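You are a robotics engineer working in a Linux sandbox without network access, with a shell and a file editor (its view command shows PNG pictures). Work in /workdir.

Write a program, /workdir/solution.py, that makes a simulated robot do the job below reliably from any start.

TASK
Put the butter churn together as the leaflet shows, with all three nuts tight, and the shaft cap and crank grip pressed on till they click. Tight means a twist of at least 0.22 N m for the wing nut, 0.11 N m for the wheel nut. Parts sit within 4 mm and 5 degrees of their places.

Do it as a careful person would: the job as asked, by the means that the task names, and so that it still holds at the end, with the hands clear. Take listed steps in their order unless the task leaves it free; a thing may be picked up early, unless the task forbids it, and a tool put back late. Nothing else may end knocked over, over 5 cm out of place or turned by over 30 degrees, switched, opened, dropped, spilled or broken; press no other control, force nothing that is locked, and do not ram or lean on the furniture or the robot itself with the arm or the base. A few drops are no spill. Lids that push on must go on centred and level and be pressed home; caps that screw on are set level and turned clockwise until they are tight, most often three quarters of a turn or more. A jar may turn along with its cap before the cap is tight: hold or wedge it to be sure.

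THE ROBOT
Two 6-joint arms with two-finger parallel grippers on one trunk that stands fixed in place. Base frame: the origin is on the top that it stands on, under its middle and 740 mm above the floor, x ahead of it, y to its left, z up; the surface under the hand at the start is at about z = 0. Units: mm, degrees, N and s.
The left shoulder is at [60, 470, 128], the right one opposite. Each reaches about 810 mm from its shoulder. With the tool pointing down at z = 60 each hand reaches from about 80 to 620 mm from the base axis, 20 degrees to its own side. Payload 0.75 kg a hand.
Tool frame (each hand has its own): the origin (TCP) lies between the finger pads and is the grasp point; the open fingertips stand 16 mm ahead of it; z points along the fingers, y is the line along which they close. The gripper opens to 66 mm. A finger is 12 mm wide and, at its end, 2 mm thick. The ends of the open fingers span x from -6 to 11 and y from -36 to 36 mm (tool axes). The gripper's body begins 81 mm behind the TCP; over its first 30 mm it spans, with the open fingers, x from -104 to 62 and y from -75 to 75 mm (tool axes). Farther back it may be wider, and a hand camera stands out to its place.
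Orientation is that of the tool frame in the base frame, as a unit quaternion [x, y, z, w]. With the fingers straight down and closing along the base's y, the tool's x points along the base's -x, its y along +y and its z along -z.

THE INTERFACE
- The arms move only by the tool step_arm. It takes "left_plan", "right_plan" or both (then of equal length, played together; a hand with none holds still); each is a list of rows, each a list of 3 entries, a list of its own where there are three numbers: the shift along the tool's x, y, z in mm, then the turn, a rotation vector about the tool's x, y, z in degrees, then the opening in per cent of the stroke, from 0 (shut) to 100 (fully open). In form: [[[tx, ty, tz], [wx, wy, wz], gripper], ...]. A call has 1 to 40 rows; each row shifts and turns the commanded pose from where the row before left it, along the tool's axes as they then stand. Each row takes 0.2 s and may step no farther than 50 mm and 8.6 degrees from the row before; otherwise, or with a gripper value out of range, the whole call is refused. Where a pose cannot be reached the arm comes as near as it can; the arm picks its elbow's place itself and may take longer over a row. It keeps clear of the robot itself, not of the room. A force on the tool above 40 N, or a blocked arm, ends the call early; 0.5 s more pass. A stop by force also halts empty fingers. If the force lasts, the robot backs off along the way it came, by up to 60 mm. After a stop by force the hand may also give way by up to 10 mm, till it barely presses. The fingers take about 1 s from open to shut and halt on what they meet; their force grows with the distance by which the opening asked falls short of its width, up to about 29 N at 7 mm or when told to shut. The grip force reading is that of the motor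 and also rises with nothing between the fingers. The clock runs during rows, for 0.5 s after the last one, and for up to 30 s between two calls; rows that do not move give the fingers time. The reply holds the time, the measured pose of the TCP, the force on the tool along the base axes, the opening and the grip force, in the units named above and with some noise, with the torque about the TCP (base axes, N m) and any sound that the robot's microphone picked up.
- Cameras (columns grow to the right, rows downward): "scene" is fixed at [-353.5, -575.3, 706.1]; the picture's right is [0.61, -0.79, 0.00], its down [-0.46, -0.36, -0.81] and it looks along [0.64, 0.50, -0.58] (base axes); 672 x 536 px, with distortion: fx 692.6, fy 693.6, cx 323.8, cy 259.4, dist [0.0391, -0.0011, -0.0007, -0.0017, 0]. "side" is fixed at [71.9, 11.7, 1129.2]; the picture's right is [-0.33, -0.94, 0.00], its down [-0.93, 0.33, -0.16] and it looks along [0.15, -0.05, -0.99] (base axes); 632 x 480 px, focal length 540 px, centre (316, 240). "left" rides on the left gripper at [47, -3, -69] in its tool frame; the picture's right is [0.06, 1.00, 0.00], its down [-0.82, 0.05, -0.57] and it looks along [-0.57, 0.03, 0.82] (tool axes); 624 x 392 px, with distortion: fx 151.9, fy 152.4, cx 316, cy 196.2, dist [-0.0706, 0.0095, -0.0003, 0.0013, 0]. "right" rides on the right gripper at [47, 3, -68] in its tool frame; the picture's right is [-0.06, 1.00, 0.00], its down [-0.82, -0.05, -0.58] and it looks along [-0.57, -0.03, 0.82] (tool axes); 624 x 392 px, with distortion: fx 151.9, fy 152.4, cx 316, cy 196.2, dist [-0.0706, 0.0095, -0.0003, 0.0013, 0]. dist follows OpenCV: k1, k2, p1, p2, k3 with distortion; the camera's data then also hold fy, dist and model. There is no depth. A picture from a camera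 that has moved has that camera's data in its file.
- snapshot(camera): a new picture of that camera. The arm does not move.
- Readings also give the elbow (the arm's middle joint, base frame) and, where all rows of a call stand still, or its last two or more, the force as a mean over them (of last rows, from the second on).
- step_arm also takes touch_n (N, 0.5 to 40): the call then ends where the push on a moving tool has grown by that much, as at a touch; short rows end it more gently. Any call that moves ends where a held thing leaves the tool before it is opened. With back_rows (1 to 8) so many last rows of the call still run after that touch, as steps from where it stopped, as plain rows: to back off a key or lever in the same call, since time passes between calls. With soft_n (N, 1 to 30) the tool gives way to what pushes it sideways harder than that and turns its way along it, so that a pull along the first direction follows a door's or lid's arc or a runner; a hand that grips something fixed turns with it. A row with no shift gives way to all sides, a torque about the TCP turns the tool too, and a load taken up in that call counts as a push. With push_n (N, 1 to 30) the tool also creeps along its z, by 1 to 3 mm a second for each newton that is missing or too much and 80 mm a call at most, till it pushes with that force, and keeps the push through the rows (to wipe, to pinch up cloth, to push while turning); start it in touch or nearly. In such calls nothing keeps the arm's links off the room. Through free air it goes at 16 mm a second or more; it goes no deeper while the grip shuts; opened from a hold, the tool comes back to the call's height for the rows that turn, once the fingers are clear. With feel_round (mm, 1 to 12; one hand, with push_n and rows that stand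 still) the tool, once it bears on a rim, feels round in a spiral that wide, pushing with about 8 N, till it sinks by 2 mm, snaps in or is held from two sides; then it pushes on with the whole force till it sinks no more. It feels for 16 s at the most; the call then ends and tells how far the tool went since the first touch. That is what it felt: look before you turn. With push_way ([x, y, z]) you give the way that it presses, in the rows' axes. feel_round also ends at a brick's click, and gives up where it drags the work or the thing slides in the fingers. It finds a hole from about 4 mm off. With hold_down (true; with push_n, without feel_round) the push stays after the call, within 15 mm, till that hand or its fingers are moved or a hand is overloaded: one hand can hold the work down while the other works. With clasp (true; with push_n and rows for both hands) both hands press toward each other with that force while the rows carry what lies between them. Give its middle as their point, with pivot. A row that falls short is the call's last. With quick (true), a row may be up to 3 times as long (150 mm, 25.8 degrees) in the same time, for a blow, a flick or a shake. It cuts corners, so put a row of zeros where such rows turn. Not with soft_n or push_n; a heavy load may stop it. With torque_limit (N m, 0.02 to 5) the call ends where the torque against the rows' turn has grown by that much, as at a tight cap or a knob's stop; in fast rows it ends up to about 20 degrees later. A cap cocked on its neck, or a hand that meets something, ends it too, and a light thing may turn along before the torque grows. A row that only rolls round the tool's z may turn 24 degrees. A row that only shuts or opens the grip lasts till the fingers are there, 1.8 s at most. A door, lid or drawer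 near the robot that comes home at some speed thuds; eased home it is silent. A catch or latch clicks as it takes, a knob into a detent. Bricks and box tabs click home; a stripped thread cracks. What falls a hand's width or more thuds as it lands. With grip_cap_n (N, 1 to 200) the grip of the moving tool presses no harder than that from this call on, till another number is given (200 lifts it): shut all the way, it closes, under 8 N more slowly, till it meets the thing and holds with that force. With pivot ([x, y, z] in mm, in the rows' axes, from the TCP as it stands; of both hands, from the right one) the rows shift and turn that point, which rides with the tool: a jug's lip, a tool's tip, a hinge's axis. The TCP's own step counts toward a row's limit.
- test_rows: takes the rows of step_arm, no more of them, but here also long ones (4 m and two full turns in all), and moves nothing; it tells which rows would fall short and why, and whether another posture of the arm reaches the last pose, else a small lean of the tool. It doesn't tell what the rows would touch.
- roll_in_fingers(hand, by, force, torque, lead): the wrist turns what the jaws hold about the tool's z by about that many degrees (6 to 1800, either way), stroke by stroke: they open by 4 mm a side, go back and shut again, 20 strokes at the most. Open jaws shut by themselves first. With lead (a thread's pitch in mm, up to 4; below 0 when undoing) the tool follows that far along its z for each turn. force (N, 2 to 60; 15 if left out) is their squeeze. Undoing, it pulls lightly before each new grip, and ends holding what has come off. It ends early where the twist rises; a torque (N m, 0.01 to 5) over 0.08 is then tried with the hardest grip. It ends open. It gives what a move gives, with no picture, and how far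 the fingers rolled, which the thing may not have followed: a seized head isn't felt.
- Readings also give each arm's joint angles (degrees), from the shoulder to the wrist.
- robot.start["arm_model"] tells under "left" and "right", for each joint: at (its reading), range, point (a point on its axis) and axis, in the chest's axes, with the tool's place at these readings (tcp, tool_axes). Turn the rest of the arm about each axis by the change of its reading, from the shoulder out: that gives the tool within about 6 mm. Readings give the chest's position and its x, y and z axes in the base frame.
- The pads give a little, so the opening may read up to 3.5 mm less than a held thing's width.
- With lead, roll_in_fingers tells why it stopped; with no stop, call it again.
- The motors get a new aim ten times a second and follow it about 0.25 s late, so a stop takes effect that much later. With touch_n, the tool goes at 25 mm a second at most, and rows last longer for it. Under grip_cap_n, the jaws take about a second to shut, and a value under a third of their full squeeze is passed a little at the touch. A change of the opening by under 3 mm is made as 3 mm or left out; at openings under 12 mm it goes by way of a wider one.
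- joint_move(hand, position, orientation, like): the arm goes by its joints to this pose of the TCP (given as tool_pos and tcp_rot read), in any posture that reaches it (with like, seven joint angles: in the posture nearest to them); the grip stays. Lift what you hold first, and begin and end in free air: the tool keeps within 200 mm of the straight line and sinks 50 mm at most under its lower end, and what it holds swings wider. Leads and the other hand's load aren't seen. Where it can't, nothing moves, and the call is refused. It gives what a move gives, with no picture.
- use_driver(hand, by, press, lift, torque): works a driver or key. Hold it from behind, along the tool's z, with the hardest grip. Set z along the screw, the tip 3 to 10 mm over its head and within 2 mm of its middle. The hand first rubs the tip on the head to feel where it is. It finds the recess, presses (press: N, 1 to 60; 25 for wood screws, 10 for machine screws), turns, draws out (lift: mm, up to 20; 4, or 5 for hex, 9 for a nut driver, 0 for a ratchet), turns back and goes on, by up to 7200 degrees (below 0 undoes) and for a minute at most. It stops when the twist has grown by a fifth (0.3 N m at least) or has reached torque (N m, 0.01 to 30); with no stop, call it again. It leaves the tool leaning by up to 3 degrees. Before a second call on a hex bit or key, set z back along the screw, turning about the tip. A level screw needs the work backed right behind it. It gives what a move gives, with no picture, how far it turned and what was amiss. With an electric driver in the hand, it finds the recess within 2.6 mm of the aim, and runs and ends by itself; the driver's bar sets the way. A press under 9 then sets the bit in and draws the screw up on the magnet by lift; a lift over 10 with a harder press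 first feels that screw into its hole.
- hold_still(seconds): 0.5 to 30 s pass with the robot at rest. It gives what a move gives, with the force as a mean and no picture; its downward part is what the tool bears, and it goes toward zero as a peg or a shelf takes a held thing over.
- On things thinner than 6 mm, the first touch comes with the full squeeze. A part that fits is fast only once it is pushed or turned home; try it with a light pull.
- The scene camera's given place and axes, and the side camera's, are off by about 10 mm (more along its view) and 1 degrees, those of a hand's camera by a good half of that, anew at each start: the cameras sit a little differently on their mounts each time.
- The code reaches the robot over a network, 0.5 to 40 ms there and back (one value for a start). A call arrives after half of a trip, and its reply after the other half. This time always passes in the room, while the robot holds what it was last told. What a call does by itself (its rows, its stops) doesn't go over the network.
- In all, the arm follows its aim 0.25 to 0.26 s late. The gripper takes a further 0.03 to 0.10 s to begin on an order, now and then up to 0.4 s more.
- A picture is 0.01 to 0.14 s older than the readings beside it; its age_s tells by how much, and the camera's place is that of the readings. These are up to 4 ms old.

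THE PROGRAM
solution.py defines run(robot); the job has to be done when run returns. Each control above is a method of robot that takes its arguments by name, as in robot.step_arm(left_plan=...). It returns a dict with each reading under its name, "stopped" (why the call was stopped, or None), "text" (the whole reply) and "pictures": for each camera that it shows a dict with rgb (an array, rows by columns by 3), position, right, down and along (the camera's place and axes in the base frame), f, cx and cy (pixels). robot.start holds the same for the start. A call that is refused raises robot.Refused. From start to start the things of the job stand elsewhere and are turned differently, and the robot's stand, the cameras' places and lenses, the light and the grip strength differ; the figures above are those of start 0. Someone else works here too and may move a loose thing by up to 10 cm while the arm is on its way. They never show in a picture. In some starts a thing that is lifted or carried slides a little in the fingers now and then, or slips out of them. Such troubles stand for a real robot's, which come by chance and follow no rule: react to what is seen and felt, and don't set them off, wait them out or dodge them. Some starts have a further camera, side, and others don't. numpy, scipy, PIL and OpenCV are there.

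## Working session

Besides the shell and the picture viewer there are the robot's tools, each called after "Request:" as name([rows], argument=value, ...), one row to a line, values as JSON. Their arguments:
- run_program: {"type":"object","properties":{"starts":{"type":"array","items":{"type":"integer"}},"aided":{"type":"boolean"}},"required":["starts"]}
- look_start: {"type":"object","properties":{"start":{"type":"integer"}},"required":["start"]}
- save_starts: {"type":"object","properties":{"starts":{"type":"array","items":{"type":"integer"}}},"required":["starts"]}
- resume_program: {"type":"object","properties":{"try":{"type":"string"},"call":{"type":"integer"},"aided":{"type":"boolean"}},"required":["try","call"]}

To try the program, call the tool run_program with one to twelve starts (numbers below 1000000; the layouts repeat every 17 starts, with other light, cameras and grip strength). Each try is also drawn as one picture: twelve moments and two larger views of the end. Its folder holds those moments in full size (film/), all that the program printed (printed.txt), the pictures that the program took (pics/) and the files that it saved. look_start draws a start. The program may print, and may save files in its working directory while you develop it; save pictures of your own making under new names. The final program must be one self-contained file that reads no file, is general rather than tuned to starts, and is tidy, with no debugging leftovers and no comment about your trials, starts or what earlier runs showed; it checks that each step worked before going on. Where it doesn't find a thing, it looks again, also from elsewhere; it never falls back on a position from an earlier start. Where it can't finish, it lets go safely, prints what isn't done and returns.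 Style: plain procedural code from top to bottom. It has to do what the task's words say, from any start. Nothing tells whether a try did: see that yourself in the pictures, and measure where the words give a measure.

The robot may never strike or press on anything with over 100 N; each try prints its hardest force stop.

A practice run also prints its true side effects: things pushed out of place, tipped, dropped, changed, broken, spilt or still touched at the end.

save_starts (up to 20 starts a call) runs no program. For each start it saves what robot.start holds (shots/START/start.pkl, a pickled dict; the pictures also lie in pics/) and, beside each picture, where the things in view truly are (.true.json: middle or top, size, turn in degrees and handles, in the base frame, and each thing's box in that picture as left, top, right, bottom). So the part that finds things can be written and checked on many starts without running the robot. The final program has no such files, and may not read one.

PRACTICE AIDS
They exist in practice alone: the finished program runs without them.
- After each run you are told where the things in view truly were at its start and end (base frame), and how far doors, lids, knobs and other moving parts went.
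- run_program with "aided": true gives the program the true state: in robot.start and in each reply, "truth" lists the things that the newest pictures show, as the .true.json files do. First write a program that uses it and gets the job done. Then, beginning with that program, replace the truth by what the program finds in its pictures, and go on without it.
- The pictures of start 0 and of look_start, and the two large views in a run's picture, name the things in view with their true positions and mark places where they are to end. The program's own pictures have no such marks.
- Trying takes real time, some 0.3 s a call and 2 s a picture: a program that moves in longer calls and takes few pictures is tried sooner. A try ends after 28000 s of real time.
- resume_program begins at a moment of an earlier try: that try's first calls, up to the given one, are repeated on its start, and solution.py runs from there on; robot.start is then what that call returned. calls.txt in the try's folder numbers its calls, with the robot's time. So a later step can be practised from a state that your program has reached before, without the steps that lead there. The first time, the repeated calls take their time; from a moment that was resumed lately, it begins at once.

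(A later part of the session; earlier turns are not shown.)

```bash
cd /workdir; cat > dev/s.sh <<'E'
#!/bin/bash
# s.sh run step [exclude] : the notes of one step
awk "/===== $2 /{f=1} /===== $(($2+1)) /{f=0} f" /workdir/runs/$1/notes.txt | grep "^[0-9]*|" | grep -v "    sink\|    settle\|travelled\|guess\|plain, fine\|closely\|\[cp ${3:+\\|$3}" | cut -c1-${W:-175}
E
chmod +x dev/s.sh; dev/s.sh 047_start62 13 "in place\|near, far" | tail -22; cat src/c_motion.py
```

```text
1198|254 hold cap [0.51 0.14 0.24] [-0.01  0.25  0.  ] 0.26
1198|254 stayed? 3.94 11.42
1202|255 hold cap [ 0.23  0.25 -0.2 ] [-0.03 -0.17  0.  ] 0.57
1205|255 gauge [-0.29  0.46  0.  ] miss [-0.13 -0.44  1.2 ] <rel(0,-1) z181.0 y115.0 t0>
1209|255 entered [-0.68  0.24 -5.3 ] [ 5.  -6.7  1.9]
1212|255 down [-0.47 -0.14  0.68] [-0.4  0.1  2.4]
1214|255 HEARD heard: snap
1220|255 press [-0.67 -0.31  1.11] [ 5.1 -5.4  7.3] 1
1221|255 press [-0.97 -0.11  1.11] [ 3.9 -5.1 10.4] 1
1222|255 press [-1.37  0.09  0.91] [0.7 0.1 8.5] 1
1223|255 press [-1.37  0.09  0.91] [ 0.4  0.  12.3] 1
1224|255 press [-1.37  0.09  0.91] [ 0.5 -0.2 17.1] 1
1225|255 press [-1.47  0.19  0.81] [ 4.2 -3.7 22.8] 1
1226|255 press [-1.47  0.19  0.81] [ 3.9 -3.4 23.1] 1
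1227|255 press [-1.47  0.19  0.81] [ 3.5 -4.6 24.4] 1
1228|255 press [-1.57  0.28  0.82] [ 2.2 -1.1 21.2] 1
1229|255 press [-1.57  0.28  0.81] [ 2.1 -2.1 24.1] 1
1230|255 press [-1.57  0.39  0.81] [ 3.1 -2.  23. ] 1
1231|255 press [-1.57  0.49  0.82] [ 1.5  0.  20.2] 1
1239|258 churn lid 3 [-0.84  0.29  0.  ] -0.16 0.54
1239|258 pinion 153.8 0.32 <rel(-1,-2) z151.0 y-26.0 t0>
1239|258 seated? cap home [-0.46 -0.16  1.33] 0.64 high [-0.36 -0.16  1.61] 0.63 tilt 0.3 <rel(-1,-2) z169.0 y115.0 t1>
# ---------------------------------------------------------------- keeping clear

def rod(a, b, radius, spacing=None):
    """Balls (x, y, z, radius) along a line."""
    a, b = np.array(a, float), np.array(b, float)
    steps = int(norm(b - a) / (spacing or max(radius, 6))) + 2
    return np.c_[np.linspace(a, b, steps), np.full(steps, radius)]


def hoop(radius, z, thickness, centre=(0, 0)):
    """Balls round a level circle."""
    a = np.linspace(0, 2 * np.pi, int(2 * np.pi * radius / max(1.3 * thickness, 7)) + 3)[:-1]
    return np.c_[centre[0] + radius * np.cos(a), centre[1] + radius * np.sin(a), 0 * a + z, 0 * a + thickness]


def moved(balls, p, axes):
    return np.c_[balls[:, :3] @ axes.T + p, balls[:, 3]]


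TRUNK = np.vstack([rod((-10, 0, 60), (-175, 0, 570), 34), hoop(30, 20, 28, (-10, 0)), hoop(20, 65, 28, (-10, 0))])


def arm_balls(arm):
    elbow = arm.shoulder + forward(arm.q)[2]
    wrist = arm.p - WRIST * arm.axes[:, 2]
    hand = np.vstack([rod((-70, 0, -115), (25, 0, -105), 50), rod((0, -45, -95), (0, 45, -95), 42),
                      rod((0, -30, 0), (0, 30, 0), 20), rod((0, -35, -45), (0, 35, -45), 32)])
    return np.vstack([rod(arm.shoulder, elbow, 50), rod(elbow, wrist, 45), rod(wrist, wrist + 90 * arm.axes[:, 2], 45),
                      moved(hand, arm.p, arm.axes)])


def fixtures():
    balls = [TRUNK, world.leaflet_balls]
    for arm in world.arms:
        foot = arm.shoulder[:2]
        balls += [hoop(85, -5, 25, foot), hoop(40, 45, 40, foot), rod((*foot, 80), (*foot, 140), 60)]
    return np.vstack(balls)


def things(but=None):
    """The fixtures and all parts that lie about or are fitted, as balls."""
    skipped = [getattr(but, "stands_for", but)] + [arm.held for arm in world.arms]
    return np.vstack([fixtures()] + [moved(part.shape.balls, part.p, part.axes) for part in world.parts
                                     if part.found and not any(part is other for other in skipped)])


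def obstacles(arm):
    """Everything that this arm must not touch, as balls."""
    return np.vstack([things()] + [arm_balls(other) for other in world.arms if other is not arm])


def box_gap(points, low, high):
    d = np.maximum(np.array(low) - points, points - np.array(high))
    return norm(np.maximum(d, 0)) + np.minimum(d.max(1), 0)


def line_gap(points, a, b):
    t = np.clip((points - a) @ (b - a) / ((b - a) @ (b - a)), 0, 1)
    return norm(points - a - t[:, None] * (b - a))


def hand_gap(local, opening):
    """Distance of points, given in tool axes, from the hand."""
    x, y, z = local.T
    back = np.clip(16 - z, 0, 97)
    sides = np.c_[(abs(x - PAD) - 5 - 0.25 * back), np.maximum(opening / 2 - abs(y), 0.92 * (abs(y) - opening / 2 - 3 - 0.42 * back)),
                  np.maximum(z - 16, -81 - z)]
    fingers = norm(np.maximum(sides, 0)) + np.minimum(sides.max(1), 0)
    return np.minimum.reduce([fingers, box_gap(local, (-35, -75, -115), (35, 75, -81)),
                              box_gap(local, (-106, -40, -160), (35, 40, -81)),
                              box_gap(local, (30, -16, -110), (66, 16, -52)),
                              box_gap(local, (-45, -45, -235), (45, 45, -110))])


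def clearance(arm, q, balls, opening=None, load=None):
    """The least distance of arm, hand and load (balls in tool axes) from the obstacles; of the hand's body from the table."""
    p, axes = true_pose(arm, q)
    elbow, wrist = arm.shoulder + forward(q)[2], p - WRIST * axes[:, 2]
    tall = balls[(balls[:, 2] > 150) & (norm(balls[:, :2] - arm.shoulder[:2]) > 100)]
    links = np.minimum(line_gap(tall[:, :3], arm.shoulder, elbow) - 50, line_gap(tall[:, :3], elbow, wrist) - 42) - tall[:, 3]
    near = balls[norm(balls[:, :3] - (p + wrist) / 2) < 300]
    local = (near[:, :3] - p) @ axes
    corners = np.array([[35, 75, -81], [35, -75, -81], [-35, 75, -81], [-35, -75, -81], [-106, 40, -81], [-106, -40, -81],
                        [66, 16, -52], [66, -16, -52]])
    gaps = [links, hand_gap(local, opening or max(arm.grip, arm.opening)) - near[:, 3], corners @ axes[2] + p[2]]
    if load is not None:
        gaps.append((norm(local[:, None] - load[:, :3]) - near[:, 3:] - load[:, 3]).ravel())
    return np.concatenate(gaps).min()


def within_reach(arm, p, axes, stretch=596, spare=0):
    q = joints_for(arm, p, axes)
    return (230 - 10 * spare < norm(p - WRIST * axes[:, 2] - arm.shoulder) < stretch
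            and (q > JOINT_LOW - spare).all() and (q < JOINT_HIGH + spare).all())


def load_balls(arm):
    return None if arm.held is None else moved(arm.held.shape.balls, arm.held.in_hand, arm.held.in_hand_axes)


# ---------------------------------------------------------------- moving

STIFFNESS = np.array([43, 265, 227, 10, 37, 10.4]) * DEG
SLACK = np.array([0.25, 0.45, 0.45, 0.25, 0.2, 0.3])
CRUISE = 45  # the least height of hand and load on their way


def sag(q):
    """How far the joints hang from their aims under the arm's weight."""
    p, axes, elbow = forward(q)
    out = polar(1, q[0])
    return np.array([0, 0.0019 * (p - 100 * axes[:, 2]) @ out, 0.0016 * (p - 100 * axes[:, 2] - elbow) @ out, 0, 0, 0])


def percent(opening):
    return float(np.clip(opening / 0.66, 0, 100))


def rows_through(arm, aims, step=40.0):
    """Rows that take the arm's aim through these joint angles."""
    rows, last = [], arm.aim
    p0, axes0, _ = forward(last)
    for aim in aims:
        p1, axes1, _ = forward(aim)
        count = max(norm(p1 - p0) / step, norm(rot_vector(axes0.T @ axes1)) / 7.5, abs(aim - last).max() / 9)
        count = max(int(np.ceil(count * 1.1 - 0.1)), 1)
        for q in np.linspace(last, aim, count + 1)[1:]:
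            p1, axes1, _ = forward(q)
            rows.append([(axes0.T @ (p1 - p0)).tolist(), rot_vector(axes0.T @ axes1).tolist(), percent(arm.grip)])
            p0, axes0 = p1, axes1
        last = aim
    return rows


def drive(arm, aims, step=40.0, still=0, **options):
    """Takes the arm's aim through these joint angles; gives the reason if it was stopped."""
    rows = rows_through(arm, aims, step) + [[[0, 0, 0], [0, 0, 0], percent(arm.grip)]] * still
    arm.rows += len(rows)
    for first in range(0, len(rows), 40):
        take_readings(world.robot.step_arm(**{arm.name + "_plan": rows[first:first + 40]}, **options))
        if world.reply["stopped"]:
            arm.aim, arm.rows = arm.q.copy(), np.inf
            note('STOPPED', arm.name, world.reply["stopped"], arm.p, arm.force)
            check_hold(arm)
            return world.reply["stopped"]
    if len(aims):
        arm.aim = np.array(aims[-1])
    check_hold(arm)
    return None


def check_hold(arm):
    """Notices when the held part has left the fingers."""
    part = arm.held
    if part and arm.grip == 0 and (arm.opening < 0.5 * part.width - 2 or re.search("left the|leaves|slip", world.reply["stopped"] or "")):
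        note('SLIP', part.name, arm.opening, arm.p, 'base', named("base").p, seen(part.name))
        carry_along(arm)
        arm.held, part.found, part.dropped = None, False, True
        raise Trouble("the %s has slipped out of the fingers" % part.name)


def reset_aim(arm):
    """Makes the aim of an arm in free air known again: a stop, a row that falls short, or a long run of rows puts it off."""
    if arm.rows < 200:
        return
    aim = arm.q - sag(arm.q)
    p, axes, _ = forward(aim)
    try:
        take_readings(world.robot.joint_move(hand=arm.name, position=(p + arm.shoulder).tolist(),
                                             orientation=Rotation.from_matrix(axes).as_quat().tolist(),
                                             like=world.reply[arm.name + "_joint angles"]))
    except world.robot.Refused as refusal:
        note('REFUSED', refusal)
        return
    arm.aim, arm.rows, arm.settled = aim, np.inf if world.reply["stopped"] else 0, (arm.q, np.zeros(6))
    check_hold(arm)


def set_fingers(arm, opening, **options):
    arm.grip = opening
    return drive(arm, [], still=2, **options)


def line_of(arm, p0, axes0, p1, axes1, spacing=15.0):
    """Joint angles along a straight line of the tool."""
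    turn = rot_vector(axes0.T @ axes1)
    count = int(max(norm(p1 - p0) / spacing, norm(turn) / 7)) + 1
    return [joints_for(arm, p0 + t * (p1 - p0), axes0 @ rot(t * turn)) for t in np.linspace(0, 1, count + 1)[1:]]


def follow(arm, path, step=40.0, still=1, **options):
    """Moves the arm through these joint angles, with its sag and its joints' friction allowed for."""
    aims, last = [], arm.q
    for q in path:
        aims.append(q - sag(q) + SLACK * np.clip((q - last) / 0.15, -1, 1))
        last = q
    return drive(arm, aims, step, still, **options)


def raised(arm, q, z):
    """The way from a pose straight up to height z, drawn in toward the shoulder where the reach ends."""
    p, axes = true_pose(arm, q)
    path = []
    for level in np.linspace(p[2], z, int(max(z - p[2], 0) / 35) + 2)[1:] if z > p[2] + 1 else ():
        wrist = at_height(p, level) - WRIST * axes[:, 2] - arm.shoulder
        room = np.sqrt(max(592 ** 2 - wrist[2] ** 2, 1))
        path.append(joints_for(arm, at_height(p, level) - polar(max(norm(wrist[:2]) - room, 0), bearing(wrist)), axes))
    return path


def route(arm, start, goal, margin=14):
    """The lowest clear way between two sets of joint angles, or None."""
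    balls, load = obstacles(arm), load_balls(arm)
    ends = [(true_pose(arm, q)[0], clearance(arm, q, balls, load=load)) for q in (start, goal)]
    lowest = min(p[2] for p, _ in ends)

    def clear(q):
        p, axes = true_pose(arm, q)
        need = min([margin] + [min(gap - 2.5 + 0.3 * norm(p - end), max(gap, 0) - 2.5 + 0.1 * norm(p - end))
                               for end, gap in ends])
        bottom = p[2] - 22 if load is None else min(p[2] - 22, (load[:, :3] @ axes[2] - load[:, 3]).min() + p[2])
        return (clearance(arm, q, balls, load=load) > need and (q > JOINT_LOW - 4).all() and (q < JOINT_HIGH + 4).all()
                and (bottom > min(CRUISE, 18 + 0.3 * min(norm((p - end)[:2]) for end, _ in ends)) or min(norm((p - end)[:2]) for end, _ in ends) < 8))

    for drawn_in in (False, True):
        for z in (0, *np.arange(lowest + 30, 400, 35)):
            corners = [start] + raised(arm, start, z)
            down = raised(arm, goal, z)[::-1] + [goal]
            if drawn_in:
                tucked = inverse(polar(270, 0, max(z, 200) - arm.shoulder[2]), facing(0))
                corners += [np.r_[corners[-1][0], tucked[1:5], corners[-1][5]], np.r_[down[0][0], tucked[1:5], down[0][5]]]
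            corners += down
            path = []
            for a, b in zip(corners, corners[1:]):
                count = int(max(norm(forward(a)[0] - forward(b)[0]) / 34, abs(a - b).max() / 6)) + 1
                path += list(np.linspace(a, b, 4 * count + 1)[1:])
                if count > 1 and load is not None:
                    path = path[:-4 * count] + [a] * 4 + path[-4 * count:] + [b] * 4
            if all(clear(q) for q in path[7::8] + path[3::8] + path[1::4] + path[::2] * (load is not None)):
                return path[3::4]
    return None


def detour(arm, goal):
    """A way to some joint angles by a station somewhere in the open, or None."""
    balls, load = obstacles(arm), load_balls(arm)
    for _ in range(150):
        q = world.dice.uniform(np.minimum(arm.q, goal) - 25, np.maximum(arm.q, goal) + 25)
        p, axes = true_pose(arm, q)
        if p[2] > 150 and within_reach(arm, p, axes) and clearance(arm, q, balls, load=load) > 20:
            out = route(arm, arm.q, q, 10)
            onward = out and route(arm, q, goal, 10)
            if onward:
                note('detour', p)
                return out + onward
    return None


def go(arm, path):
    """Follows a way through free air; tells whether the arm got to its end."""
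    stopped = follow(arm, path, 45)
    astray = abs(arm.q - path[-1]).max() > 4
    if astray:
        note('ASTRAY', arm.q - path[-1], path[-1], world.reply["text"][:300].replace("\n", " "))
        arm.rows = np.inf
    reset_aim(arm)
    return not (stopped or astray)


def travel(arm, p, axes):
    """Goes to a pose round the obstacles."""
    goal = joints_for(arm, p, axes)
    for _ in range(2):
        path = route(arm, arm.q, goal) or route(arm, arm.q, goal, margin=7) or detour(arm, goal)
        if path is None:
            break
        if go(arm, path):
            return
    raise Trouble("no clear way for the %s arm" % arm.name)
```

```bash
cd /workdir; grep "^12[01][0-9]|" runs/047_start62/notes.txt | cut -c1-200; sed -n '1208,1218p' runs/047_start62/calls.txt | cut -c1-300; cat src/f_hands.py; grep -B12 -A3 "HEARD heard: snap" runs/046_*/notes.txt | grep -B12 -A3 "snap" | grep -v "settle" | awk -F'notes.txt' '{print substr($1,6) $2}' | grep -B3 -A2 "snap" | cut -c1-150 | head -70
```

```text
1201|254     settle [-0.01 -0.58 -1.91] [ 0.03  0.41 -0.24 -0.17  0.26 -0.12]
1202|255 in place cap 0.40 18 <rel(0,-1) z181.0 y115.0 t0>
1202|255 hold cap [ 0.23  0.25 -0.2 ] [-0.03 -0.17  0.  ] 0.57
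1203|255     settle [-0.26 -0.06 -2.19] [-0.1   0.2   0.13  0.14 -0.05 -0.03]
1204|255     settle [ 0.14 -0.72  0.3 ] [ 0.03  0.02 -0.08 -0.14 -0.09 -0.01]
1205|255     settle [-0.13 -0.44  1.2 ] [-0.01 -0.15 -0.01 -0.08 -0.09 -0.04]
1205|255 gauge [-0.29  0.46  0.  ] miss [-0.13 -0.44  1.2 ] <rel(0,-1) z181.0 y115.0 t0>
1206|255     sink 5.0 -1.8 [328.66 116.36 192.09] [ 5.9 -7.7  1.7]
1207|255     sink 5.0 -1.3 [328.77 116.27 187.59] [ 4.5 -6.3  1. ]
1208|255     sink 0.9 -0.4 [328.67 116.27 187.59] [ 4.3 -5.3  1.2]
1209|255     sink 0.9 0.29 [328.88 115.88 187.39] [ 5.  -6.7  1.9]
1209|255 entered [-0.68  0.24 -5.3 ] [ 5.  -6.7  1.9]
1210|255     sink 4.2 4.1 [328.98 115.67 187.  ] [ 4.9 -6.1  6.5]
1211|255     sink 3.81 7.82 [328.88 115.77 186.91] [ 4.9 -5.1  9. ]
1212|255 down [-0.47 -0.14  0.68] [-0.4  0.1  2.4]
1214|255 HEARD heard: snap
1218|255     settle [-0.29  0.48 -0.3 ] [-0.02  0.04 -0.01  0.07  0.18  0.08]
1208 2144.7 s step_arm
1209 2145.4 s step_arm
1210 2146.3 s step_arm
1211 2147.3 s step_arm
1212 2148.0 s step_arm
1213 2148.8 s step_arm
1214 2150.3 s step_arm
1215 2152.3 s step_arm
1216 2153.8 s step_arm
1217 2154.7 s step_arm
1218 2157.0 s step_arm
# ---------------------------------------------------------------- fine moves

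SWINGING = np.array([1, 0, 0, 1, 0, 1], bool)


def jacobian(q):
    """Shift (mm) and turn (degrees) of the tool for each degree of each joint."""
    p, axes, _ = forward(q)
    moves = [forward(q + 0.01 * unit) for unit in np.eye(6)]
    return np.array([np.r_[p1 - p, rot_vector(axes1 @ axes.T)] for p1, axes1, _ in moves]).T / 0.01


def settle(arm, p, axes, tolerance=0.5, points=np.zeros((1, 3)), back=16, tries=6):
    """Comes down to a pose again and again along the same way, till some points of the tool are in place within tolerance.

    Each joint then rests on the same side of its friction, and stays there when the tool goes on downward."""
    if not within_reach(arm, p, axes, 604, 3):
        raise Trouble("the %s arm does not reach there" % arm.name)
    goal = joints_for(arm, p, axes)
    above = np.where(SWINGING, 0, joints_for(arm, p + back * UP, axes) - goal)
    retreat = np.where(SWINGING, 1.0, np.copysign(np.maximum(abs(above), 2 * SLACK + 0.5), above))
    bias = arm.settled[1] * (norm(goal - arm.settled[0]) < 25)
    for gain in (0.9, 0.6, 0.5, 0.4, 0.4, 0.4)[:tries]:
        aim = goal - sag(goal) - SLACK * np.sign(retreat) + bias
        drive(arm, [aim + retreat, aim + retreat, aim + (above + retreat * ~SWINGING) / 2, aim + above / 2, aim], 6)
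        bias = np.clip(bias + gain * (goal - arm.q), -5, 5)
        miss = arm.p - p + points @ (arm.axes - axes).T
        note('    settle', miss[0], arm.q - goal)
        if norm(miss[:, :2]).max() < tolerance and abs(miss[0, 2]) < 1 + 2 * tolerance:
            break
        if norm(miss[0]) > 20:
            arm.rows = np.inf
            reset_aim(arm)
            raise Trouble("the %s arm does not get to where it is sent" % arm.name)
    arm.settled, arm.level = (goal, bias), arm.p[2]
    return miss


def shift(arm, by, turn=(0, 0, 0), about=None, step=4.0, still=0, **options):
    """Moves the aim by so much, leaving its lead on the arm as it is; the turn is in base axes, about a point."""
    about = arm.p if about is None else about
    count = int(max(norm(by) / 12, norm(turn) / 7)) + 1
    aims = []
    for t in np.linspace(0, 1, count + 1)[1:]:
        swung = rot(t * np.array(turn, float))
        aims.append(arm.aim - arm.q + joints_for(arm, about + t * np.array(by) + swung @ (arm.p - about), swung @ arm.axes))
    return drive(arm, aims, step, still, **options)


def sink(arm, z, stride=5.0):
    """Lowers the settled tool to height z in strides, never leaning hard on what it meets; tells whether it got there."""
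    while arm.p[2] > z + 0.7:
        before = arm.p[2]
        lag = before - arm.level
        if lag > 7.5 or lag > 2.5 and arm.force[2] > 15:
            return False
        by = min(stride, before - z, stride + 4 - lag)
        arm.level -= by
        if shift(arm, -by * UP, step=3):
            return False
        note('    sink', by, arm.p[2] - arm.level, arm.p, arm.force)
        if before - arm.p[2] > 0.4 * stride:
            arm.level = max(arm.level, arm.p[2] - 4)
    return True


def ease_off(arm, lead):
    """After sinking onto something, takes the aim back up till it leads by so much at most."""
    if arm.p[2] - arm.level > lead + 0.5:
        by = arm.p[2] - arm.level - lead
        shift(arm, by * UP)
        arm.level += by


def edge_up(arm, p, axes):
    """Takes up what is left of the way to a pose in a few small shifts."""
    for share in (1, 0.7, 0.7, 0.5):
        turn = rot_vector(axes @ arm.axes.T)
        if norm(p - arm.p) < 1.7 and norm(turn) < 4:
            break
        shift(arm, share * (p - arm.p), turn, still=1)


def move_to(arm, p, axes=None, step=20.0):
    """Goes along a straight line."""
    return follow(arm, line_of(arm, arm.p, arm.axes, p, arm.axes if axes is None else axes), step)


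def strain(arm, force, at):
    """How far the joints' aims must lead for the tool to push with a force at a point."""
    return jacobian(arm.q).T @ np.r_[force * 1e-3, np.cross(at - arm.p, force) * 1e-3 * DEG] / DEG / STIFFNESS


# ---------------------------------------------------------------- looking closely

def view_poses(arm, target, toward, distance):
    """Tool poses from which the camera sees the target from that direction, the handiest first."""
    eye, poses = target + distance * toward, []
    out = bearing(target - arm.shoulder)
    for yaw in range(-150, 151, 30):
        for pitch in (0, 20, 40, 60):
            axes = facing(out + yaw, 0)
            axes = rot_z(out) @ rot_y(-pitch) @ rot_z(-out) @ axes
            _, y, z = -toward @ axes @ arm.mount_axes
            _, top_y, top_z = (0.35 * UP - toward) @ axes @ arm.mount_axes
            p = eye - axes @ (arm.mount + arm.errors[14:17])
            if z > 0.6 and -0.8 < y / z < -0.1 and -1.2 < top_y / top_z < -0.1 and p[2] > 40 and within_reach(arm, p, axes, 590):
                q = joints_for(arm, p, axes)
                poses.append((abs(q - arm.q) @ [1, 1, 1, 0.5, 0.5, 0.3] + 150 * (1 - z) + 0.3 * abs(q[3]), p, axes))
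    return [pose[1:] for pose in sorted(poses, key=lambda pose: pose[0])]


def look_from(arm, target, azimuths, elevations, distances):
    """A picture of the target from the first of these places that the arm can get to, or None."""
    balls, load = obstacles(arm), load_balls(arm)
    for distance in distances:
        for azimuth in azimuths:
            for elevation in elevations:
                toward = polar(np.cos(elevation * DEG), azimuth, np.sin(elevation * DEG))
                for p, axes in view_poses(arm, target, toward, distance)[:5]:
                    q = joints_for(arm, p, axes)
                    path = clearance(arm, q, balls, load=load) > 16 and route(arm, arm.q, q)
                    if path:
                        go(arm, path)
                        return look(arm)
    return None


def look_round(arm, target, distance, elevations, sides):
    """Pictures of the target from these sides, counted from the side of the arm's shoulder."""
    home, arm.grip = bearing(arm.shoulder - target) + world.dice.uniform(-15, 15) * (world.setbacks > 0), 66.0
    views = [look_from(arm, target, home + side + np.array([0, 20, -20]), elevations, distance * np.array([1, 1.3]))
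             or look_from(arm, target, home + side * np.array([0.5, 1, 0]), (*elevations, 80), distance * np.array([1, 1.3, 1.8]))
             for side in sides]
    return [view for view in views if view]


def nearest_arm(p):
    return min(world.arms, key=lambda arm: norm(arm.shoulder - p))


def park(arm):
    travel(arm, at_height(arm.shoulder + polar(250, 0), 260), facing(0))


def make_way(arm):
    """Parks the other arm."""
    for other in world.arms:
        if other is not arm and norm(other.p - other.shoulder - polar(250, 0, 130)) > 40:
            park(other)


046_start44/-1164|225 press [-0.32 -0.01  0.97] [ 4.1 -5.4  6.7] 0
046_start44/-1165|225 press [-0.62  0.39  0.87] [-0.6 -0.6  4.8] 0
046_start44/-1166|225 press [-0.81  0.38  0.58] [ 1.  -1.4  9.2] 0
046_start44/:1167|225 HEARD heard: snap
046_start44/-1167|225 press [-0.41  0.68 -0.21] [-0.2 -0.3 12.7] 1
046_start44/-1175|228 churn lid 3 [-0.05  0.13  0.  ] 0.1 0.64
--
046_start45/-1439|306 down [ 0.19 -1.17  0.56] [-0.4  1.3  0. ]
046_start45/-1447|306 press [ 0.12 -0.45  0.37] [ 4.7 -6.1  6.6] 0
046_start45/-1448|306 press [ 0.12 -0.35  0.37] [ 4.2 -4.6  7.8] 0
046_start45/:1449|306 HEARD heard: snap
046_start45/-1449|306 press [-0.08  1.05 -0.53] [0.2 0.8 5. ] 1
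046_start45/-1457|309 churn lid 3 [-0.18 -0.48  0.  ] 0.17 0.62
--
046_start45/-1828|385 press [-1.59 -0.41 -0.77] [ 1.3 -0.1  8. ] 1
046_start45/-1829|385 press [-1.98 -0.31 -1.48] [ 2.8 -3.2 13.3] 1
046_start45/-1830|385 press [-2.28 -0.21 -1.67] [ 1.4 -2.  14.7] 1
046_start45/:1831|385 HEARD heard: snap
046_start45/-1831|385 press [-2.78 -0.21 -2.07] [ 1.2  0.  18.9] 2
046_start45/-1840|388 churn lid 3 [-0.64 -0.61  0.  ] 0.93 0.64
--
046_start48/-1191|248 down [-0.35 -0.98  0.82] [-0.2  1.4 -0.2]
046_start48/-1201|248 press [-1.13 -0.44  0.95] [ 4.4 -6.6  6.9] 0
046_start48/-1202|248 press [-1.83 -0.25  0.67] [ 2.7 -4.4  8.5] 0
046_start48/:1203|248 HEARD heard: snap
046_start48/-1203|248 press [-1.92 -0.35 -0.33] [ 3.6 -4.5 11.9] 1
046_start48/-1211|251 churn lid 3 [ 0.13 -0.45  0.  ] -0.07 0.59
--
046_start49/-1077|223 gauge [-0.25 -0.46  0.  ] miss [ 0.33 -0.34 -0.38] <rel(-0,-2) z183.0 y55.0 t0>
046_start49/-1078|223     sink 5.0 -0.2 [223.29  93.87 189.42] [ 0.2 -0.7  3.2]
046_start49/-1079|223     sink 5.0 1.29 [223.27  93.4  185.91] [ 2.8 -3.4 10.1]
046_start49/:1080|223 HEARD heard: snap
046_start49/-1080|223     sink 1.91 2.44 [223.48  93.6  185.15] [ 2.4 -2.4 11.8]
046_start49/-1081|223     sink 1.15 3.6 [223.48  93.6  185.15] [ 2.2 -1.4 12.5]
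--
046_start49/-1441|294 press [ 0.8   0.42 -2.  ] [ 3.5 -4.7  9.5] 1
046_start49/-1442|294 press [ 0.53  1.63 -2.48] [ 0.8 -2.3 11.3] 1
046_start49/-1443|294 press [ 0.17  2.93 -2.57] [-1.2  1.6  9.7] 1
046_start49/:1444|294 HEARD heard: snap
046_start49/-1444|294 press [ 1.15  1.91 -3.  ] [ 1.9 -2.5 17.2] 2
046_start49/-1455|297 churn lid 3 [0.05 0.52 0.  ] 0.25 0.67
--
046_start51/-1227|267 press [-0.32 -0.35  1.22] [ 3.5 -5.7  6.4] 0
046_start51/-1228|267 press [-0.32 -0.15  1.04] [ 4.3 -5.7 10.4] 0
046_start51/-1229|267 press [-0.71  0.16  1.13] [ 1.5 -0.5  8.8] 0
046_start51/:1230|267 HEARD heard: snap
046_start51/-1230|267 press [-0.28  0.87 -0.01] [ 0.1  1.9 15.1] 1
046_start51/-1238|270 churn lid 3 [0.18 0.03 0.  ] -0.14 0.62
--
046_start54/-1210|250 press [-1.35  0.58  0.92] [ 4.2 -4.3  7.5] 0
046_start54/-1211|250 press [-1.54  0.58  0.44] [ 3.5 -5.3 10.4] 0
046_start54/-1212|250 press [-1.74  0.97  0.44] [ 1.5 -1.1  9.1] 0
046_start54/:1213|250 HEARD heard: snap
046_start54/-1213|250 press [-1.54  1.07 -0.06] [ 1.7 -0.5 12.6] 1
046_start54/-1221|253 churn lid 3 [-0.23  0.69  0.  ] 0.27 0.50
--
046_start56/-1165|265     sink 0.75 7.7 [267.52  75.59 188.17] [ 3.6 -6.2  5.5]
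046_start56/-1165|265 entered [-0.4  -0.63 -5.29] [ 3.6 -6.2  5.5]
046_start56/-1166|265 down [-0.4  -0.63  1.21] [ 1.6 -1.9  1.5]
046_start56/:1168|265 HEARD heard: snap
046_start56/-1176|268 churn lid 3 [-0.19 -0.09  0.  ] -0.07 0.59
046_start56/-1176|268 pinion 167.8 0.23 <rel(1,-0) z151.0 y-11.0 t0>
--
046_start56/-1493|328 press [-1.8   0.04 -0.04] [0.3 0.3 3.8] 1
046_start56/-1494|328 press [-1.9   0.04 -0.14] [-0.8  1.5  5.5] 1
046_start56/-1495|328 press [-2.    0.15 -0.55] [ 1.1 -1.  12. ] 1
046_start56/:1496|328 HEARD heard: snap
046_start56/-1496|328 press [-2.3   0.05 -1.35] [ 2.2 -0.6 13.8] 2
046_start56/-1505|331 churn lid 3 [-0.28  0.36  0.  ] -0.09 0.63
--
```

```bash
cd /workdir; W=200 dev/s.sh 047_start68 3 | head -60;  W=200 dev/s.sh 047_start69 3 | head -50
```

```text
264|87 ===== 3 the shaft clock 480 cpu 45
268|89 examine shaft 2 [452.75 174.21   4.  ] 0.47 <at(450,180) z4.0 y-90.0 t0>
271|90 hover shaft left 0 0.49
283|91 at grasp [ 1.14 -1.25 -0.37] 0.54
284|91 shut 6.6 7
285|92 hold shaft [-0.13  0.61  0.1 ] [ 0.14 -0.12  0.08] 0.51
287|93 in place shaft 0.14 105 <rel(-9,154) z28.0 y-90.0 t1>
287|93 hold shaft [-2.7  -0.6   0.31] [ 0.3  -1.14  0.16] 0.57
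287|93 stayed? 29.75 97.46
292|94 in place shaft 0.13 110 <rel(9,5) z16.0 y-144.0 t5>
292|94   near, far 33.73 74.13 0.24 0.45 0.51
292|94 hold shaft [-10.44   1.35  15.12] [-0.42 -5.54 -0.4 ] 0.45
296|95 in place shaft 0.41 35 <rel(13,-3) z24.0 y172.0 t6>
296|95 hold shaft [ 5.46 -1.99  0.49] [0.74 1.41 0.65] 0.78
302|95 gauge [-0.67 -0.48  0.  ] miss [-0.66  0.8  -0.96] <rel(13,-3) z24.0 y172.0 t6>
305|95 entered [ 0.57 -2.97 -0.99] [ 5.4 -6.2  7.3]
309|96 in place shaft 0.27 53 <rel(15,-3) z27.0 y171.0 t7>
309|96 hold shaft [ 5.15 -3.88  0.3 ] [1.41 1.25 1.16] 0.72
312|96 gauge [-0.51 -0.69  0.  ] miss [ 0.22  0.37 -1.2 ] <rel(15,-3) z27.0 y171.0 t7>
316|96 felt None
316|96 entered [ 1.14 -6.27 -4.07] [ 0.1  2.7 12.1]
321|97 in place shaft 0.23 55 <rel(23,-3) z27.0 y171.0 t10>
321|97 hold shaft [ 6.39 -3.2   0.18] [1.15 1.55 0.74] 0.59
327|98 in place shaft 0.12 65 <rel(26,10) z26.0 y-159.0 t12>
327|98 hold shaft [ 5.48 -2.01 -0.24] [1.48 1.36 2.04] 0.6
328|98 gauge [ 0.14 -0.2   0.  ] miss [-0.14 -0.03 -1.24] <rel(26,10) z26.0 y-159.0 t12>
331|98 entered [ 0.84 -1.87 -3.7 ] [ 4.9 -6.8  4.8]
335|99 in place shaft 0.28 59 <rel(25,12) z28.0 y-157.0 t11>
335|99 hold shaft [ 6.24 -3.51 -0.47] [1.37 1.69 0.84] 0.55
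336|99 gauge [-0.16 -0.32  0.  ] miss [-0.28  0.22  0.41] <rel(25,12) z28.0 y-157.0 t11>
341|99 felt None
341|99 entered [ 1.19 -6.22 -4.58] [-1.1  0.8 10.3]
346|100 in place shaft 0.19 61 <rel(22,15) z29.0 y-154.0 t9>
346|100 hold shaft [ 5.57 -3.45 -0.63] [2.08 0.98 1.36] 0.48
347|100 TROUBLE the shaft has slid in the fingers
352|101 in place shaft 0.32 66 <rel(25,16) z28.0 y-153.0 t10>
352|101 hold shaft [ 4.66 -2.85 -1.1 ] [1.31 1.42 1.39] 0.46
353|101 gauge [-0.54 -0.23  0.  ] miss [-0.01  0.31 -1.34] <rel(25,16) z28.0 y-153.0 t10>
357|101 entered [-0.59 -4.93 -4.45] [ 3.3 -6.5  7. ]
361|102 in place shaft 0.24 64 <rel(24,18) z28.0 y-152.0 t11>
361|102   near, far 74.2 83.22 0.37 0.39 0.51
361|102 hold shaft [ 5.58 -4.28 -1.17] [1.62 1.31 0.1 ] 0.37
364|102 gauge [-0.44  0.16  0.  ] miss [ 0.05 -0.3   0.1 ] <rel(24,18) z28.0 y-152.0 t11>
369|102 felt None
369|102 entered [-1.34 -7.21 -6.14] [-5.1  3.8  7.9]
374|103 in place shaft 0.22 55 <rel(18,20) z27.0 y-153.0 t10>
374|103   near, far 67.42 64.83 0.33 0.34 0.51
374|103 hold shaft [ 4.2  -3.89 -0.86] [ 1.1   0.85 -0.89] 0.33
379|104 in place shaft 0.20 58 <rel(25,16) z28.0 y-168.0 t11>
379|104   near, far 63.16 98.56 0.31 0.43 0.51
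379|104   near, far 63.16 131.69 0.31 0.68 0.51
379|104 hold shaft [-27.19  24.99  19.58] [-11.05 -11.98  -5.02] 0.68
384|105 in place shaft 0.05 46 <rel(7,-8) z39.0 y127.0 t12>
384|105 hold shaft [-0.83  2.18 -0.07] [-0.61 -0.12  0.21] 0.64
385|105 gauge [-0.77  0.58  0.  ] miss [-0.01  0.01  1.75] <rel(7,-8) z39.0 y127.0 t12>
387|105 entered [-1.77 -3.06  5.96] [ 3.5 -6.8  9.2]
391|106 in place shaft 0.08 45 <rel(4,-6) z40.0 y128.0 t14>
391|106 hold shaft [ 2.53 -0.07 -0.08] [ 0.01  0.73 -0.01] 0.67
392|106 gauge [-0.44  0.63  0.  ] miss [-0.33 -0.23  1.45] <rel(4,-6) z40.0 y128.0 t14>
395|106 felt None
267|85 ===== 3 the shaft clock 493 cpu 40
271|87 examine shaft 2 [400.5  237.56   4.  ] 0.58 <at(400,230) z4.0 y-90.0 t0>
274|88 hover shaft left 0 0.72
283|89 at grasp [-0.59 -1.21 -0.08] 0.68
284|89 shut 6.6 7
285|90 hold shaft [-0.42  0.7  -0.02] [-0.21 -0.08 -0.31] 0.59
287|91 in place shaft 0.52 133 <rel(-127,93) z30.0 y-89.0 t0>
290|92 in place shaft 0.09 133 <rel(1,1) z48.0 y-118.0 t1>
290|92   near, far 56.74 84.35 0.34 0.48 0.59
290|92 hold shaft [10.17 -1.68  3.9 ] [0.85 4.64 7.28] 0.48
293|92 gauge [-0.84  0.02  0.  ] miss [-0.01 -0.46  1.1 ] <rel(1,1) z48.0 y-118.0 t1>
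298|92 entered [ -0.57  -1.48 -15.1 ] [ 0.9 -1.6  2.2]
301|92 down [-0.39 -1.85 -2.71] [ 1.3 -1.3  2.3]
311|95 churn base 3 [0.07 0.3  0.  ] -0.03 0.54
311|95 seated? shaft home [ 0.54 -0.51 -0.15] -0.07 high [ 1.47 -5.14  5.93] 0.01 tilt 5.8 <rel(-17,-10) z17.0 y-115.0 t36>
311|95 TROUBLE the shaft does not sit in its place
317|98 churn base 3 [-0.32  0.04  0.  ] 0.33 0.54
321|100 examine shaft 2 [398.93 236.47   4.  ] 0.06 <rel(-17,-10) z17.0 y-115.0 t36>
337|106 Traceback (most recent call last):
```

```bash
cd /workdir; cat dev/off.py | tail -50; cat src/e_fit.py; grep -n -A8 '"shaft"' src/d_shapes.py | head -40
```

```text
    g=np.linspace(-half,half,n); P=c+g[None,:,None]*r+g[:,None,None]*dn
    uv=project(v,P).astype('f4'); im=cv2.remap(v.rgb,uv,None,cv2.INTER_CUBIC)
    def to(X):
        X=np.array(X,float)-v.eye; t=norm(np.array(c)-v.eye)/(X@d)
        return np.stack([(X@r*t+half)/(2*half)*(n-1),(X@dn*t+half)/(2*half)*(n-1)],-1)
    return im,to
def gam(im,g=0.75): return (255*(im/255.)**g).astype('u1')
def overlay(v,items,c,half,n=300,g=0.75):
    im,to=virt(v,c,half,n); im=gam(im,g).copy()
    for shape,p,axes in items:
        P,W=seen_edges(v,shape,p,axes)
        for u in to(P@axes.T+p):
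            if 0<=u[0]<n-1 and 0<=u[1]<n-1: im[int(u[1]+.5),int(u[0]+.5)]=(0,255,255); im[int(u[1]+.5)-1,int(u[0]+.5)]=(0,0,255)
    return im
NAMES={'churn base':'base','churn jar':'jar','churn shaft':'shaft','churn paddle':'paddle','seal ring':'seal','churn lid':'lid','small pinion':'pinion','spacer bush':'spacer','crank wheel':'wheel','cork stopper':'cork','wing nut':'wing nut','shaft cap':'cap','wheel nut':'wheel nut','crank grip':'grip'}

import cv2 as _cv
def loadrun(prefix):
    f=sorted(glob.glob(f'/workdir/runs/{prefix}*/log.pkl'))[0]; d=pickle.load(open(f,'rb')); d['dir']=f[:-8]
    world.arms=[Record(**a) for a in d['arms']]; world.shapes=make_shapes()
    d['pics']=sorted(glob.glob(d['dir']+'/pics/*.png'),key=lambda n:int(n.split('/')[-1].split('_')[0]))[-d['snaps']:]
    d['fits']=[e for e in d['log'] if e['tag']=='fit']
    return d
def unpack(d,v):
    v=Record(**v); v.arm=armof(v.arm); place_camera(v,v.errors); f=d['pics'][v.snap-1]; assert v.arm.name in f,f
    v.rgb=_cv.imread(f)[...,::-1].copy(); return v
def showfit(d,k,half=None,n=330,maxv=4,at=None):
    e=d['fits'][k]; s=world.shapes[e['name']]; p,A,sc=e['out']; c=p+A@np.array(at if at is not None else [0,0,(s.height-10)/2],float)
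    if at is None and len(s.edges): c=p+A@((s.edges[:,:3].max(0)+s.edges[:,:3].min(0))/2)
    out=[]
    for v in e['views'][:maxv]:
        im=overlay(unpack(d,v),[(s,p,A)],c,half or 1.3*max(s.radius,np.ptp(s.edges[:,2])/2),n); _cv.putText(im,'%d %s %.2f'%(k,e['name'],sc),(3,12),0,.45,(255,255,0)); out.append(im)
    return out
def runviews(prefix,tags=None):
    d=loadrun(prefix); out=[]
    for e in d['log']:
        if 'view' in e and (tags is None or e['tag'] in tags):
            v=unpack(d,e['view']); v.tag=e['tag']; out.append(v)
    return d,out

QUIET=[False]
def note(*a):
    if not QUIET[0]: print('  ',*a)
def seen(n): return ''
def cp(prefix,tag):
    "load a checkpoint into world"
    f=glob.glob(f'/workdir/runs/{prefix}*/cp_{tag}.pkl')[0]; n,d=pickle.load(open(f,'rb')); vars(world).update(d); world.shapes=make_shapes()
    for p in world.parts: p.shape=world.shapes[p.name]
    vars(world).setdefault('dice',np.random.default_rng(0)); vars(world).setdefault('setbacks',0)
    for p in world.parts: vars(p).setdefault('dropped',False)
# ---------------------------------------------------------------- fitting shapes to the edges in pictures

RAY_STEPS = np.r_[0.8, 1.6, 2.5, 4:30:2, 30:130:5]
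ON_TABLE = np.array([1, 1, 0, 0, 0, 1.0])


def edge_maps(view):
    """The products of the picture's colour slopes, in units of its noise."""
    if not hasattr(view, "slopes"):
        image = blur(np.sqrt(view.rgb.astype(np.float32) + 3), 0.8)
        grey = image.mean(2, keepdims=True)
        image = grey + 1.6 * (image - grey)
        du, dv = cv2.Scharr(image, cv2.CV_32F, 1, 0), cv2.Scharr(image, cv2.CV_32F, 0, 1)
        slopes = np.dstack([(du * du).sum(2), (du * dv).sum(2), (dv * dv).sum(2)])
        noise = np.percentile(slopes[..., 0] + slopes[..., 2], 35)
        view.slopes = slopes / np.float32(max(noise, 3.0))
    return view.slopes


def unseen(view, points, solids):
    """Which points are off the picture, or behind the fingers or some solids (shape, place, axes)."""
    pixels = project(view, points)
    hidden = (pixels < 3).any(1) | (pixels > np.array(view.rgb.shape[1::-1]) - 4).any(1)
    way = view.eye - points
    length = norm(way)[:, None]
    marks = (points[:, None] + (way / length)[:, None] * np.minimum(RAY_STEPS, length)[..., None]).reshape(-1, 3)
    for shape, p, axes in solids:
        if not shape.clear:
            hidden |= inside(shape, (marks - p) @ axes).reshape(len(points), -1).any(1)
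    x, y, z = np.moveaxis((view.eye - (way / length)[:, None] * np.minimum(np.arange(16, 110, 3), length)[..., None] - view.p) @ view.axes, 2, 0)
    back, out = 16 - z, abs(y) - view.opening / 2
    return hidden | ((back > -1.5) & (abs(x - PAD) < 6.5 + 0.25 * back) & (out > -0.7) & (out < 4.5 + 0.27 * back)).any(1)


def seen_edges(view, shape, p, axes, others=()):
    """Points and directions, in the part's axes, of the edges that this view should show."""
    eye = (view.eye - p) @ axes
    points, ways = [shape.edges[:, :3]], [shape.edges[:, 3:]]
    middle, radius, slope = shape.flanks[:, :3], shape.flanks[:, 3], shape.flanks[:, 4]
    to_eye = eye - middle
    cosine = (radius + slope * to_eye[:, 2]) / np.maximum(norm(to_eye[:, :2]), 1e-6)
    shows = abs(cosine) < 0.9
    for side in (1, -1):
        a = np.arctan2(to_eye[shows, 1], to_eye[shows, 0]) + side * np.arccos(cosine[shows])
        out = np.c_[np.cos(a), np.sin(a), 0 * a]
        points.append(middle[shows] + out * radius[shows, None])
        ways.append(UP + out * slope[shows, None])
    points, ways = np.vstack(points), np.vstack(ways)
    solids = [(shape, p, axes)] + [(part.shape, part.p, part.axes) for part in others]
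    shown = ~unseen(view, points @ axes.T + p, solids)
    return points[shown], ways[shown]


def edge_tracks(views, shape, p, axes, others, pivot, basis):
    """For each view: pixels and normals of the edges, and how the pixels move with the part's six freedoms."""
    tracks = []
    for view in views:
        points, ways = seen_edges(view, shape, p, axes, others)
        points, ways = points @ axes.T + p, ways @ axes.T
        pixels = project(view, points)
        tangent = project(view, points + 0.1 * ways) - pixels
        scale = 0.1 * view.matrix[0, 0] / norm(points - view.eye)
        long = norm(tangent) > 0.3 * scale
        points, pixels, tangent = points[long], pixels[long], tangent[long] / norm(tangent[long])[:, None]
        shifts = [0.1 * b for b in basis.T] + [np.cross(0.1 * DEG * b, points - pivot) for b in basis.T]
        motion = np.stack([project(view, points + s) - pixels for s in shifts], 2) / 0.1
        if len(points):
            tracks.append((edge_maps(view), pixels, tangent[:, ::-1] * [1, -1], motion))
    return tracks


def across_edges(slopes, pixels, normals):
    """Squared slope across and along the edges, at pixels (..., edge, 2)."""
    s = sample(slopes, pixels)
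    u, v = normals.T
    across = s[..., 0] * u * u + 2 * s[..., 1] * u * v + s[..., 2] * v * v
    return np.maximum(across, 0), np.maximum(s[..., 0] + s[..., 2] - across, 0)


def edge_support(tracks, steps):
    """How well the pictures bear out the edges, from 0 to about 1, after each of these steps."""
    total, count = 0, 0
    for slopes, pixels, normals, motion in tracks:
        some = np.s_[::max(len(pixels) * len(steps) // 400000, 1)]
        shifted = pixels[some] + np.einsum("nuk,hk->hnu", motion[some], steps)
        across, along = across_edges(slopes, shifted, normals[some])
        support = (across - along) / (across + along + 6) * (0.6 + 0.4 * across / (across + 150))
        total, count = total + support.mean(1) * len(pixels), count + len(pixels)
    return total / max(count, 1) + np.zeros(len(steps))


def edge_misfits(tracks, reach):
    """Distance to the picture's edge along each normal, its weight, and how it changes with the six freedoms."""
    offsets = np.arange(-reach - 1, reach + 1.1, 0.5)
    misfits, weights, changes = [], [], []
    for slopes, pixels, normals, motion in tracks:
        across, along = across_edges(slopes, pixels + offsets[:, None, None] * normals, normals)
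        strength = np.sqrt(across)
        peaks = (strength[2:-2] >= strength[1:-3]) & (strength[2:-2] > strength[3:-1]) & (across[2:-2] > along[2:-2])
        merit = peaks * np.sqrt(strength[2:-2]) * np.exp(-0.5 * (offsets[2:-2, None] / (0.6 * reach)) ** 2)
        best, each = merit.argmax(0) + 2, np.arange(len(pixels))
        three = [strength[best + d, each] for d in (-2, 0, 2)]
        misfits.append(offsets[best] + np.clip(peak_offset(three), -0.5, 0.5))
        weights.append((merit.max(0) > 0) * three[1] ** 2 / (three[1] ** 2 + 12))
        changes.append(np.einsum("nu,nuk->nk", normals, motion))
    return np.concatenate(misfits), np.concatenate(weights), np.vstack(changes)


def fit(views, shape, p, axes, spread, others=(), pivot=None, basis=np.eye(3), search=True):
    """Fits a shape to the views, starting from a pose that is known to within spread (3 mm, 3 degrees along basis).

    Gives place, axes and the edges' support."""
    spread, total = np.array(spread, float), np.zeros(6)
    pivot = p if pivot is None else pivot
    widest = 3 + spread[3:].argmax()
    if spread[widest] > 10:
        angles = np.linspace(-1, 1, 2 * int(spread[widest] / 14 + 0.5) + 1)
        turns = [rot(a * spread[widest] * basis[:, widest - 3]) for a in angles]
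        spread[widest] = 6
        fits = [fit(views, shape, pivot + turn @ (p - pivot), turn @ axes, spread, others, pivot, basis) for turn in turns]
        return fits[int(np.argmax([support for _, _, support in fits] - 0.02 * angles ** 2))]
    free = spread > 0
    dice = np.random.default_rng(0)
    for stage in ((1.0, 0.25) if search else ()) + (None,) * 5:
        tracks = edge_tracks(views, shape, p, axes, others, pivot, basis)
        if sum(len(track[1]) for track in tracks) < 12:
            return p, axes, 0.0
        if stage:
            steps = dice.uniform(-1.5, 1.5, (1500, 6)) * spread * stage
            for shrink in (0.25, 0.1, 0):
                merit = edge_support(tracks, steps) - 0.01 * (((total + steps)[:, free] / spread[free]) ** 2).sum(1)
                best = steps[np.argsort(-merit)[:10]]
                steps = np.vstack([best, np.repeat(best, 30, 0) + dice.normal(0, shrink * stage, (300, 6)) * spread])
            step = best[0]
        else:
            misfit, weight, change = edge_misfits(tracks, 2)
            step = np.zeros(6)
            for _ in range(3):
                w = weight / (1 + ((misfit - change @ step) / 0.5) ** 2) / 1.5 ** 2
                a = change[:, free]
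                step[free] = np.linalg.solve(a.T @ (a * w[:, None]) + np.diag(spread[free] ** -2),
                                             a.T @ (w * misfit) - total[free] / spread[free] ** 2)
        total += step
        turn = rot(basis @ step[3:])
        p, axes, pivot = pivot + turn @ (p - pivot) + basis @ step[:3], turn @ axes, pivot + basis @ step[:3]
    return p, axes, float(edge_support(tracks, step[None])[0])


def crispness(views, part):
    """The mean strength of the pictures' edges along those of a fitted part."""
    tracks = edge_tracks(views, part.shape, part.p, part.axes, (), part.p, np.eye(3))
    return np.sqrt(np.concatenate([across_edges(*track[:3])[0] for track in tracks] + [[0]])).mean()


def evidence(view, shape, p, axes, support):
    """How many edge points of a fitted shape a view bears out."""
    return support * len(seen_edges(view, shape, p, axes)[0])


def edges_near(view, pixels, normals):
    return edge_misfits([(edge_maps(view), pixels, normals, np.zeros((len(pixels), 2, 6)))], 2)[:2]


def clear_edges(view, part):
    """Pixels and normals of those of a part's edges that a view shows clearly."""
    for _, pixels, normals, _ in edge_tracks([view], part.shape, part.p, part.axes, (), part.p, np.eye(3)):
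        misfit, weight = edges_near(view, pixels, normals)
        clear = (weight > 0.7) & (abs(misfit) < 1)
        return (pixels + misfit[:, None] * normals)[clear], normals[clear]
    return np.zeros((0, 2)), np.zeros((0, 2))


def share_in_place(view, pixels, normals):
    """The share of some edges that a view still shows where they were, in the direction in which it is least."""
    if len(pixels) < 12:
        return 0.0
    misfit, weight = edges_near(view, pixels, normals)
    pull = (normals @ circle(1)[:48:4].T) ** 4
    return ((((weight > 0.4) & (abs(misfit) < 0.7)) @ pull + 0.5) / (pull.sum(0) + 1)).min()
138:        "shaft": make_shape([disc(3.5, 0, 25, rims=BOTTOM), disc(9, 25, 29), slab(square(8), 29, 94, rims=NEITHER),
139-                             disc(3.5, 96, 136, rims=NEITHER), slab(square(5), 136, 151, rims=NEITHER),
140-                             disc(2, 152, 158, rims=TOP)], 2, 90),
141-        "paddle": make_shape([slab(repeated([(10.8, -3), (40.8, -3), (40.8, 3), (10.8, 3), (10.8, 10.8)], 4), 0, 30),
142-                              slab(square(8.7), 0, 30, hole=True, rims=TOP)], 3, 90),
143-        "seal": make_shape([disc(48, 0, 11, rims=BOTTOM), disc(55, 11, 14), disc(43.4, 0, 14, hole=True)], 4),
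144-        "lid": make_shape([slab(joined(circle(58.3), rounded(172, 30, 8), circle(15, (0, AXLE))), 0, 14), disc(12, 14, 26),
145-                           disc(3.7, 14, 47, (0, AXLE)), disc(2.7, 47, 55, (0, AXLE), rims=TOP), disc(3.9, 0, 26, hole=True, rims=TOP),
146-                           disc(9.6, 0, 14, (0, CORK_HOLE), True, TOP)] + [disc(4.6, 0, 14, at, True, TOP) for at in ends], 4, 360),
```

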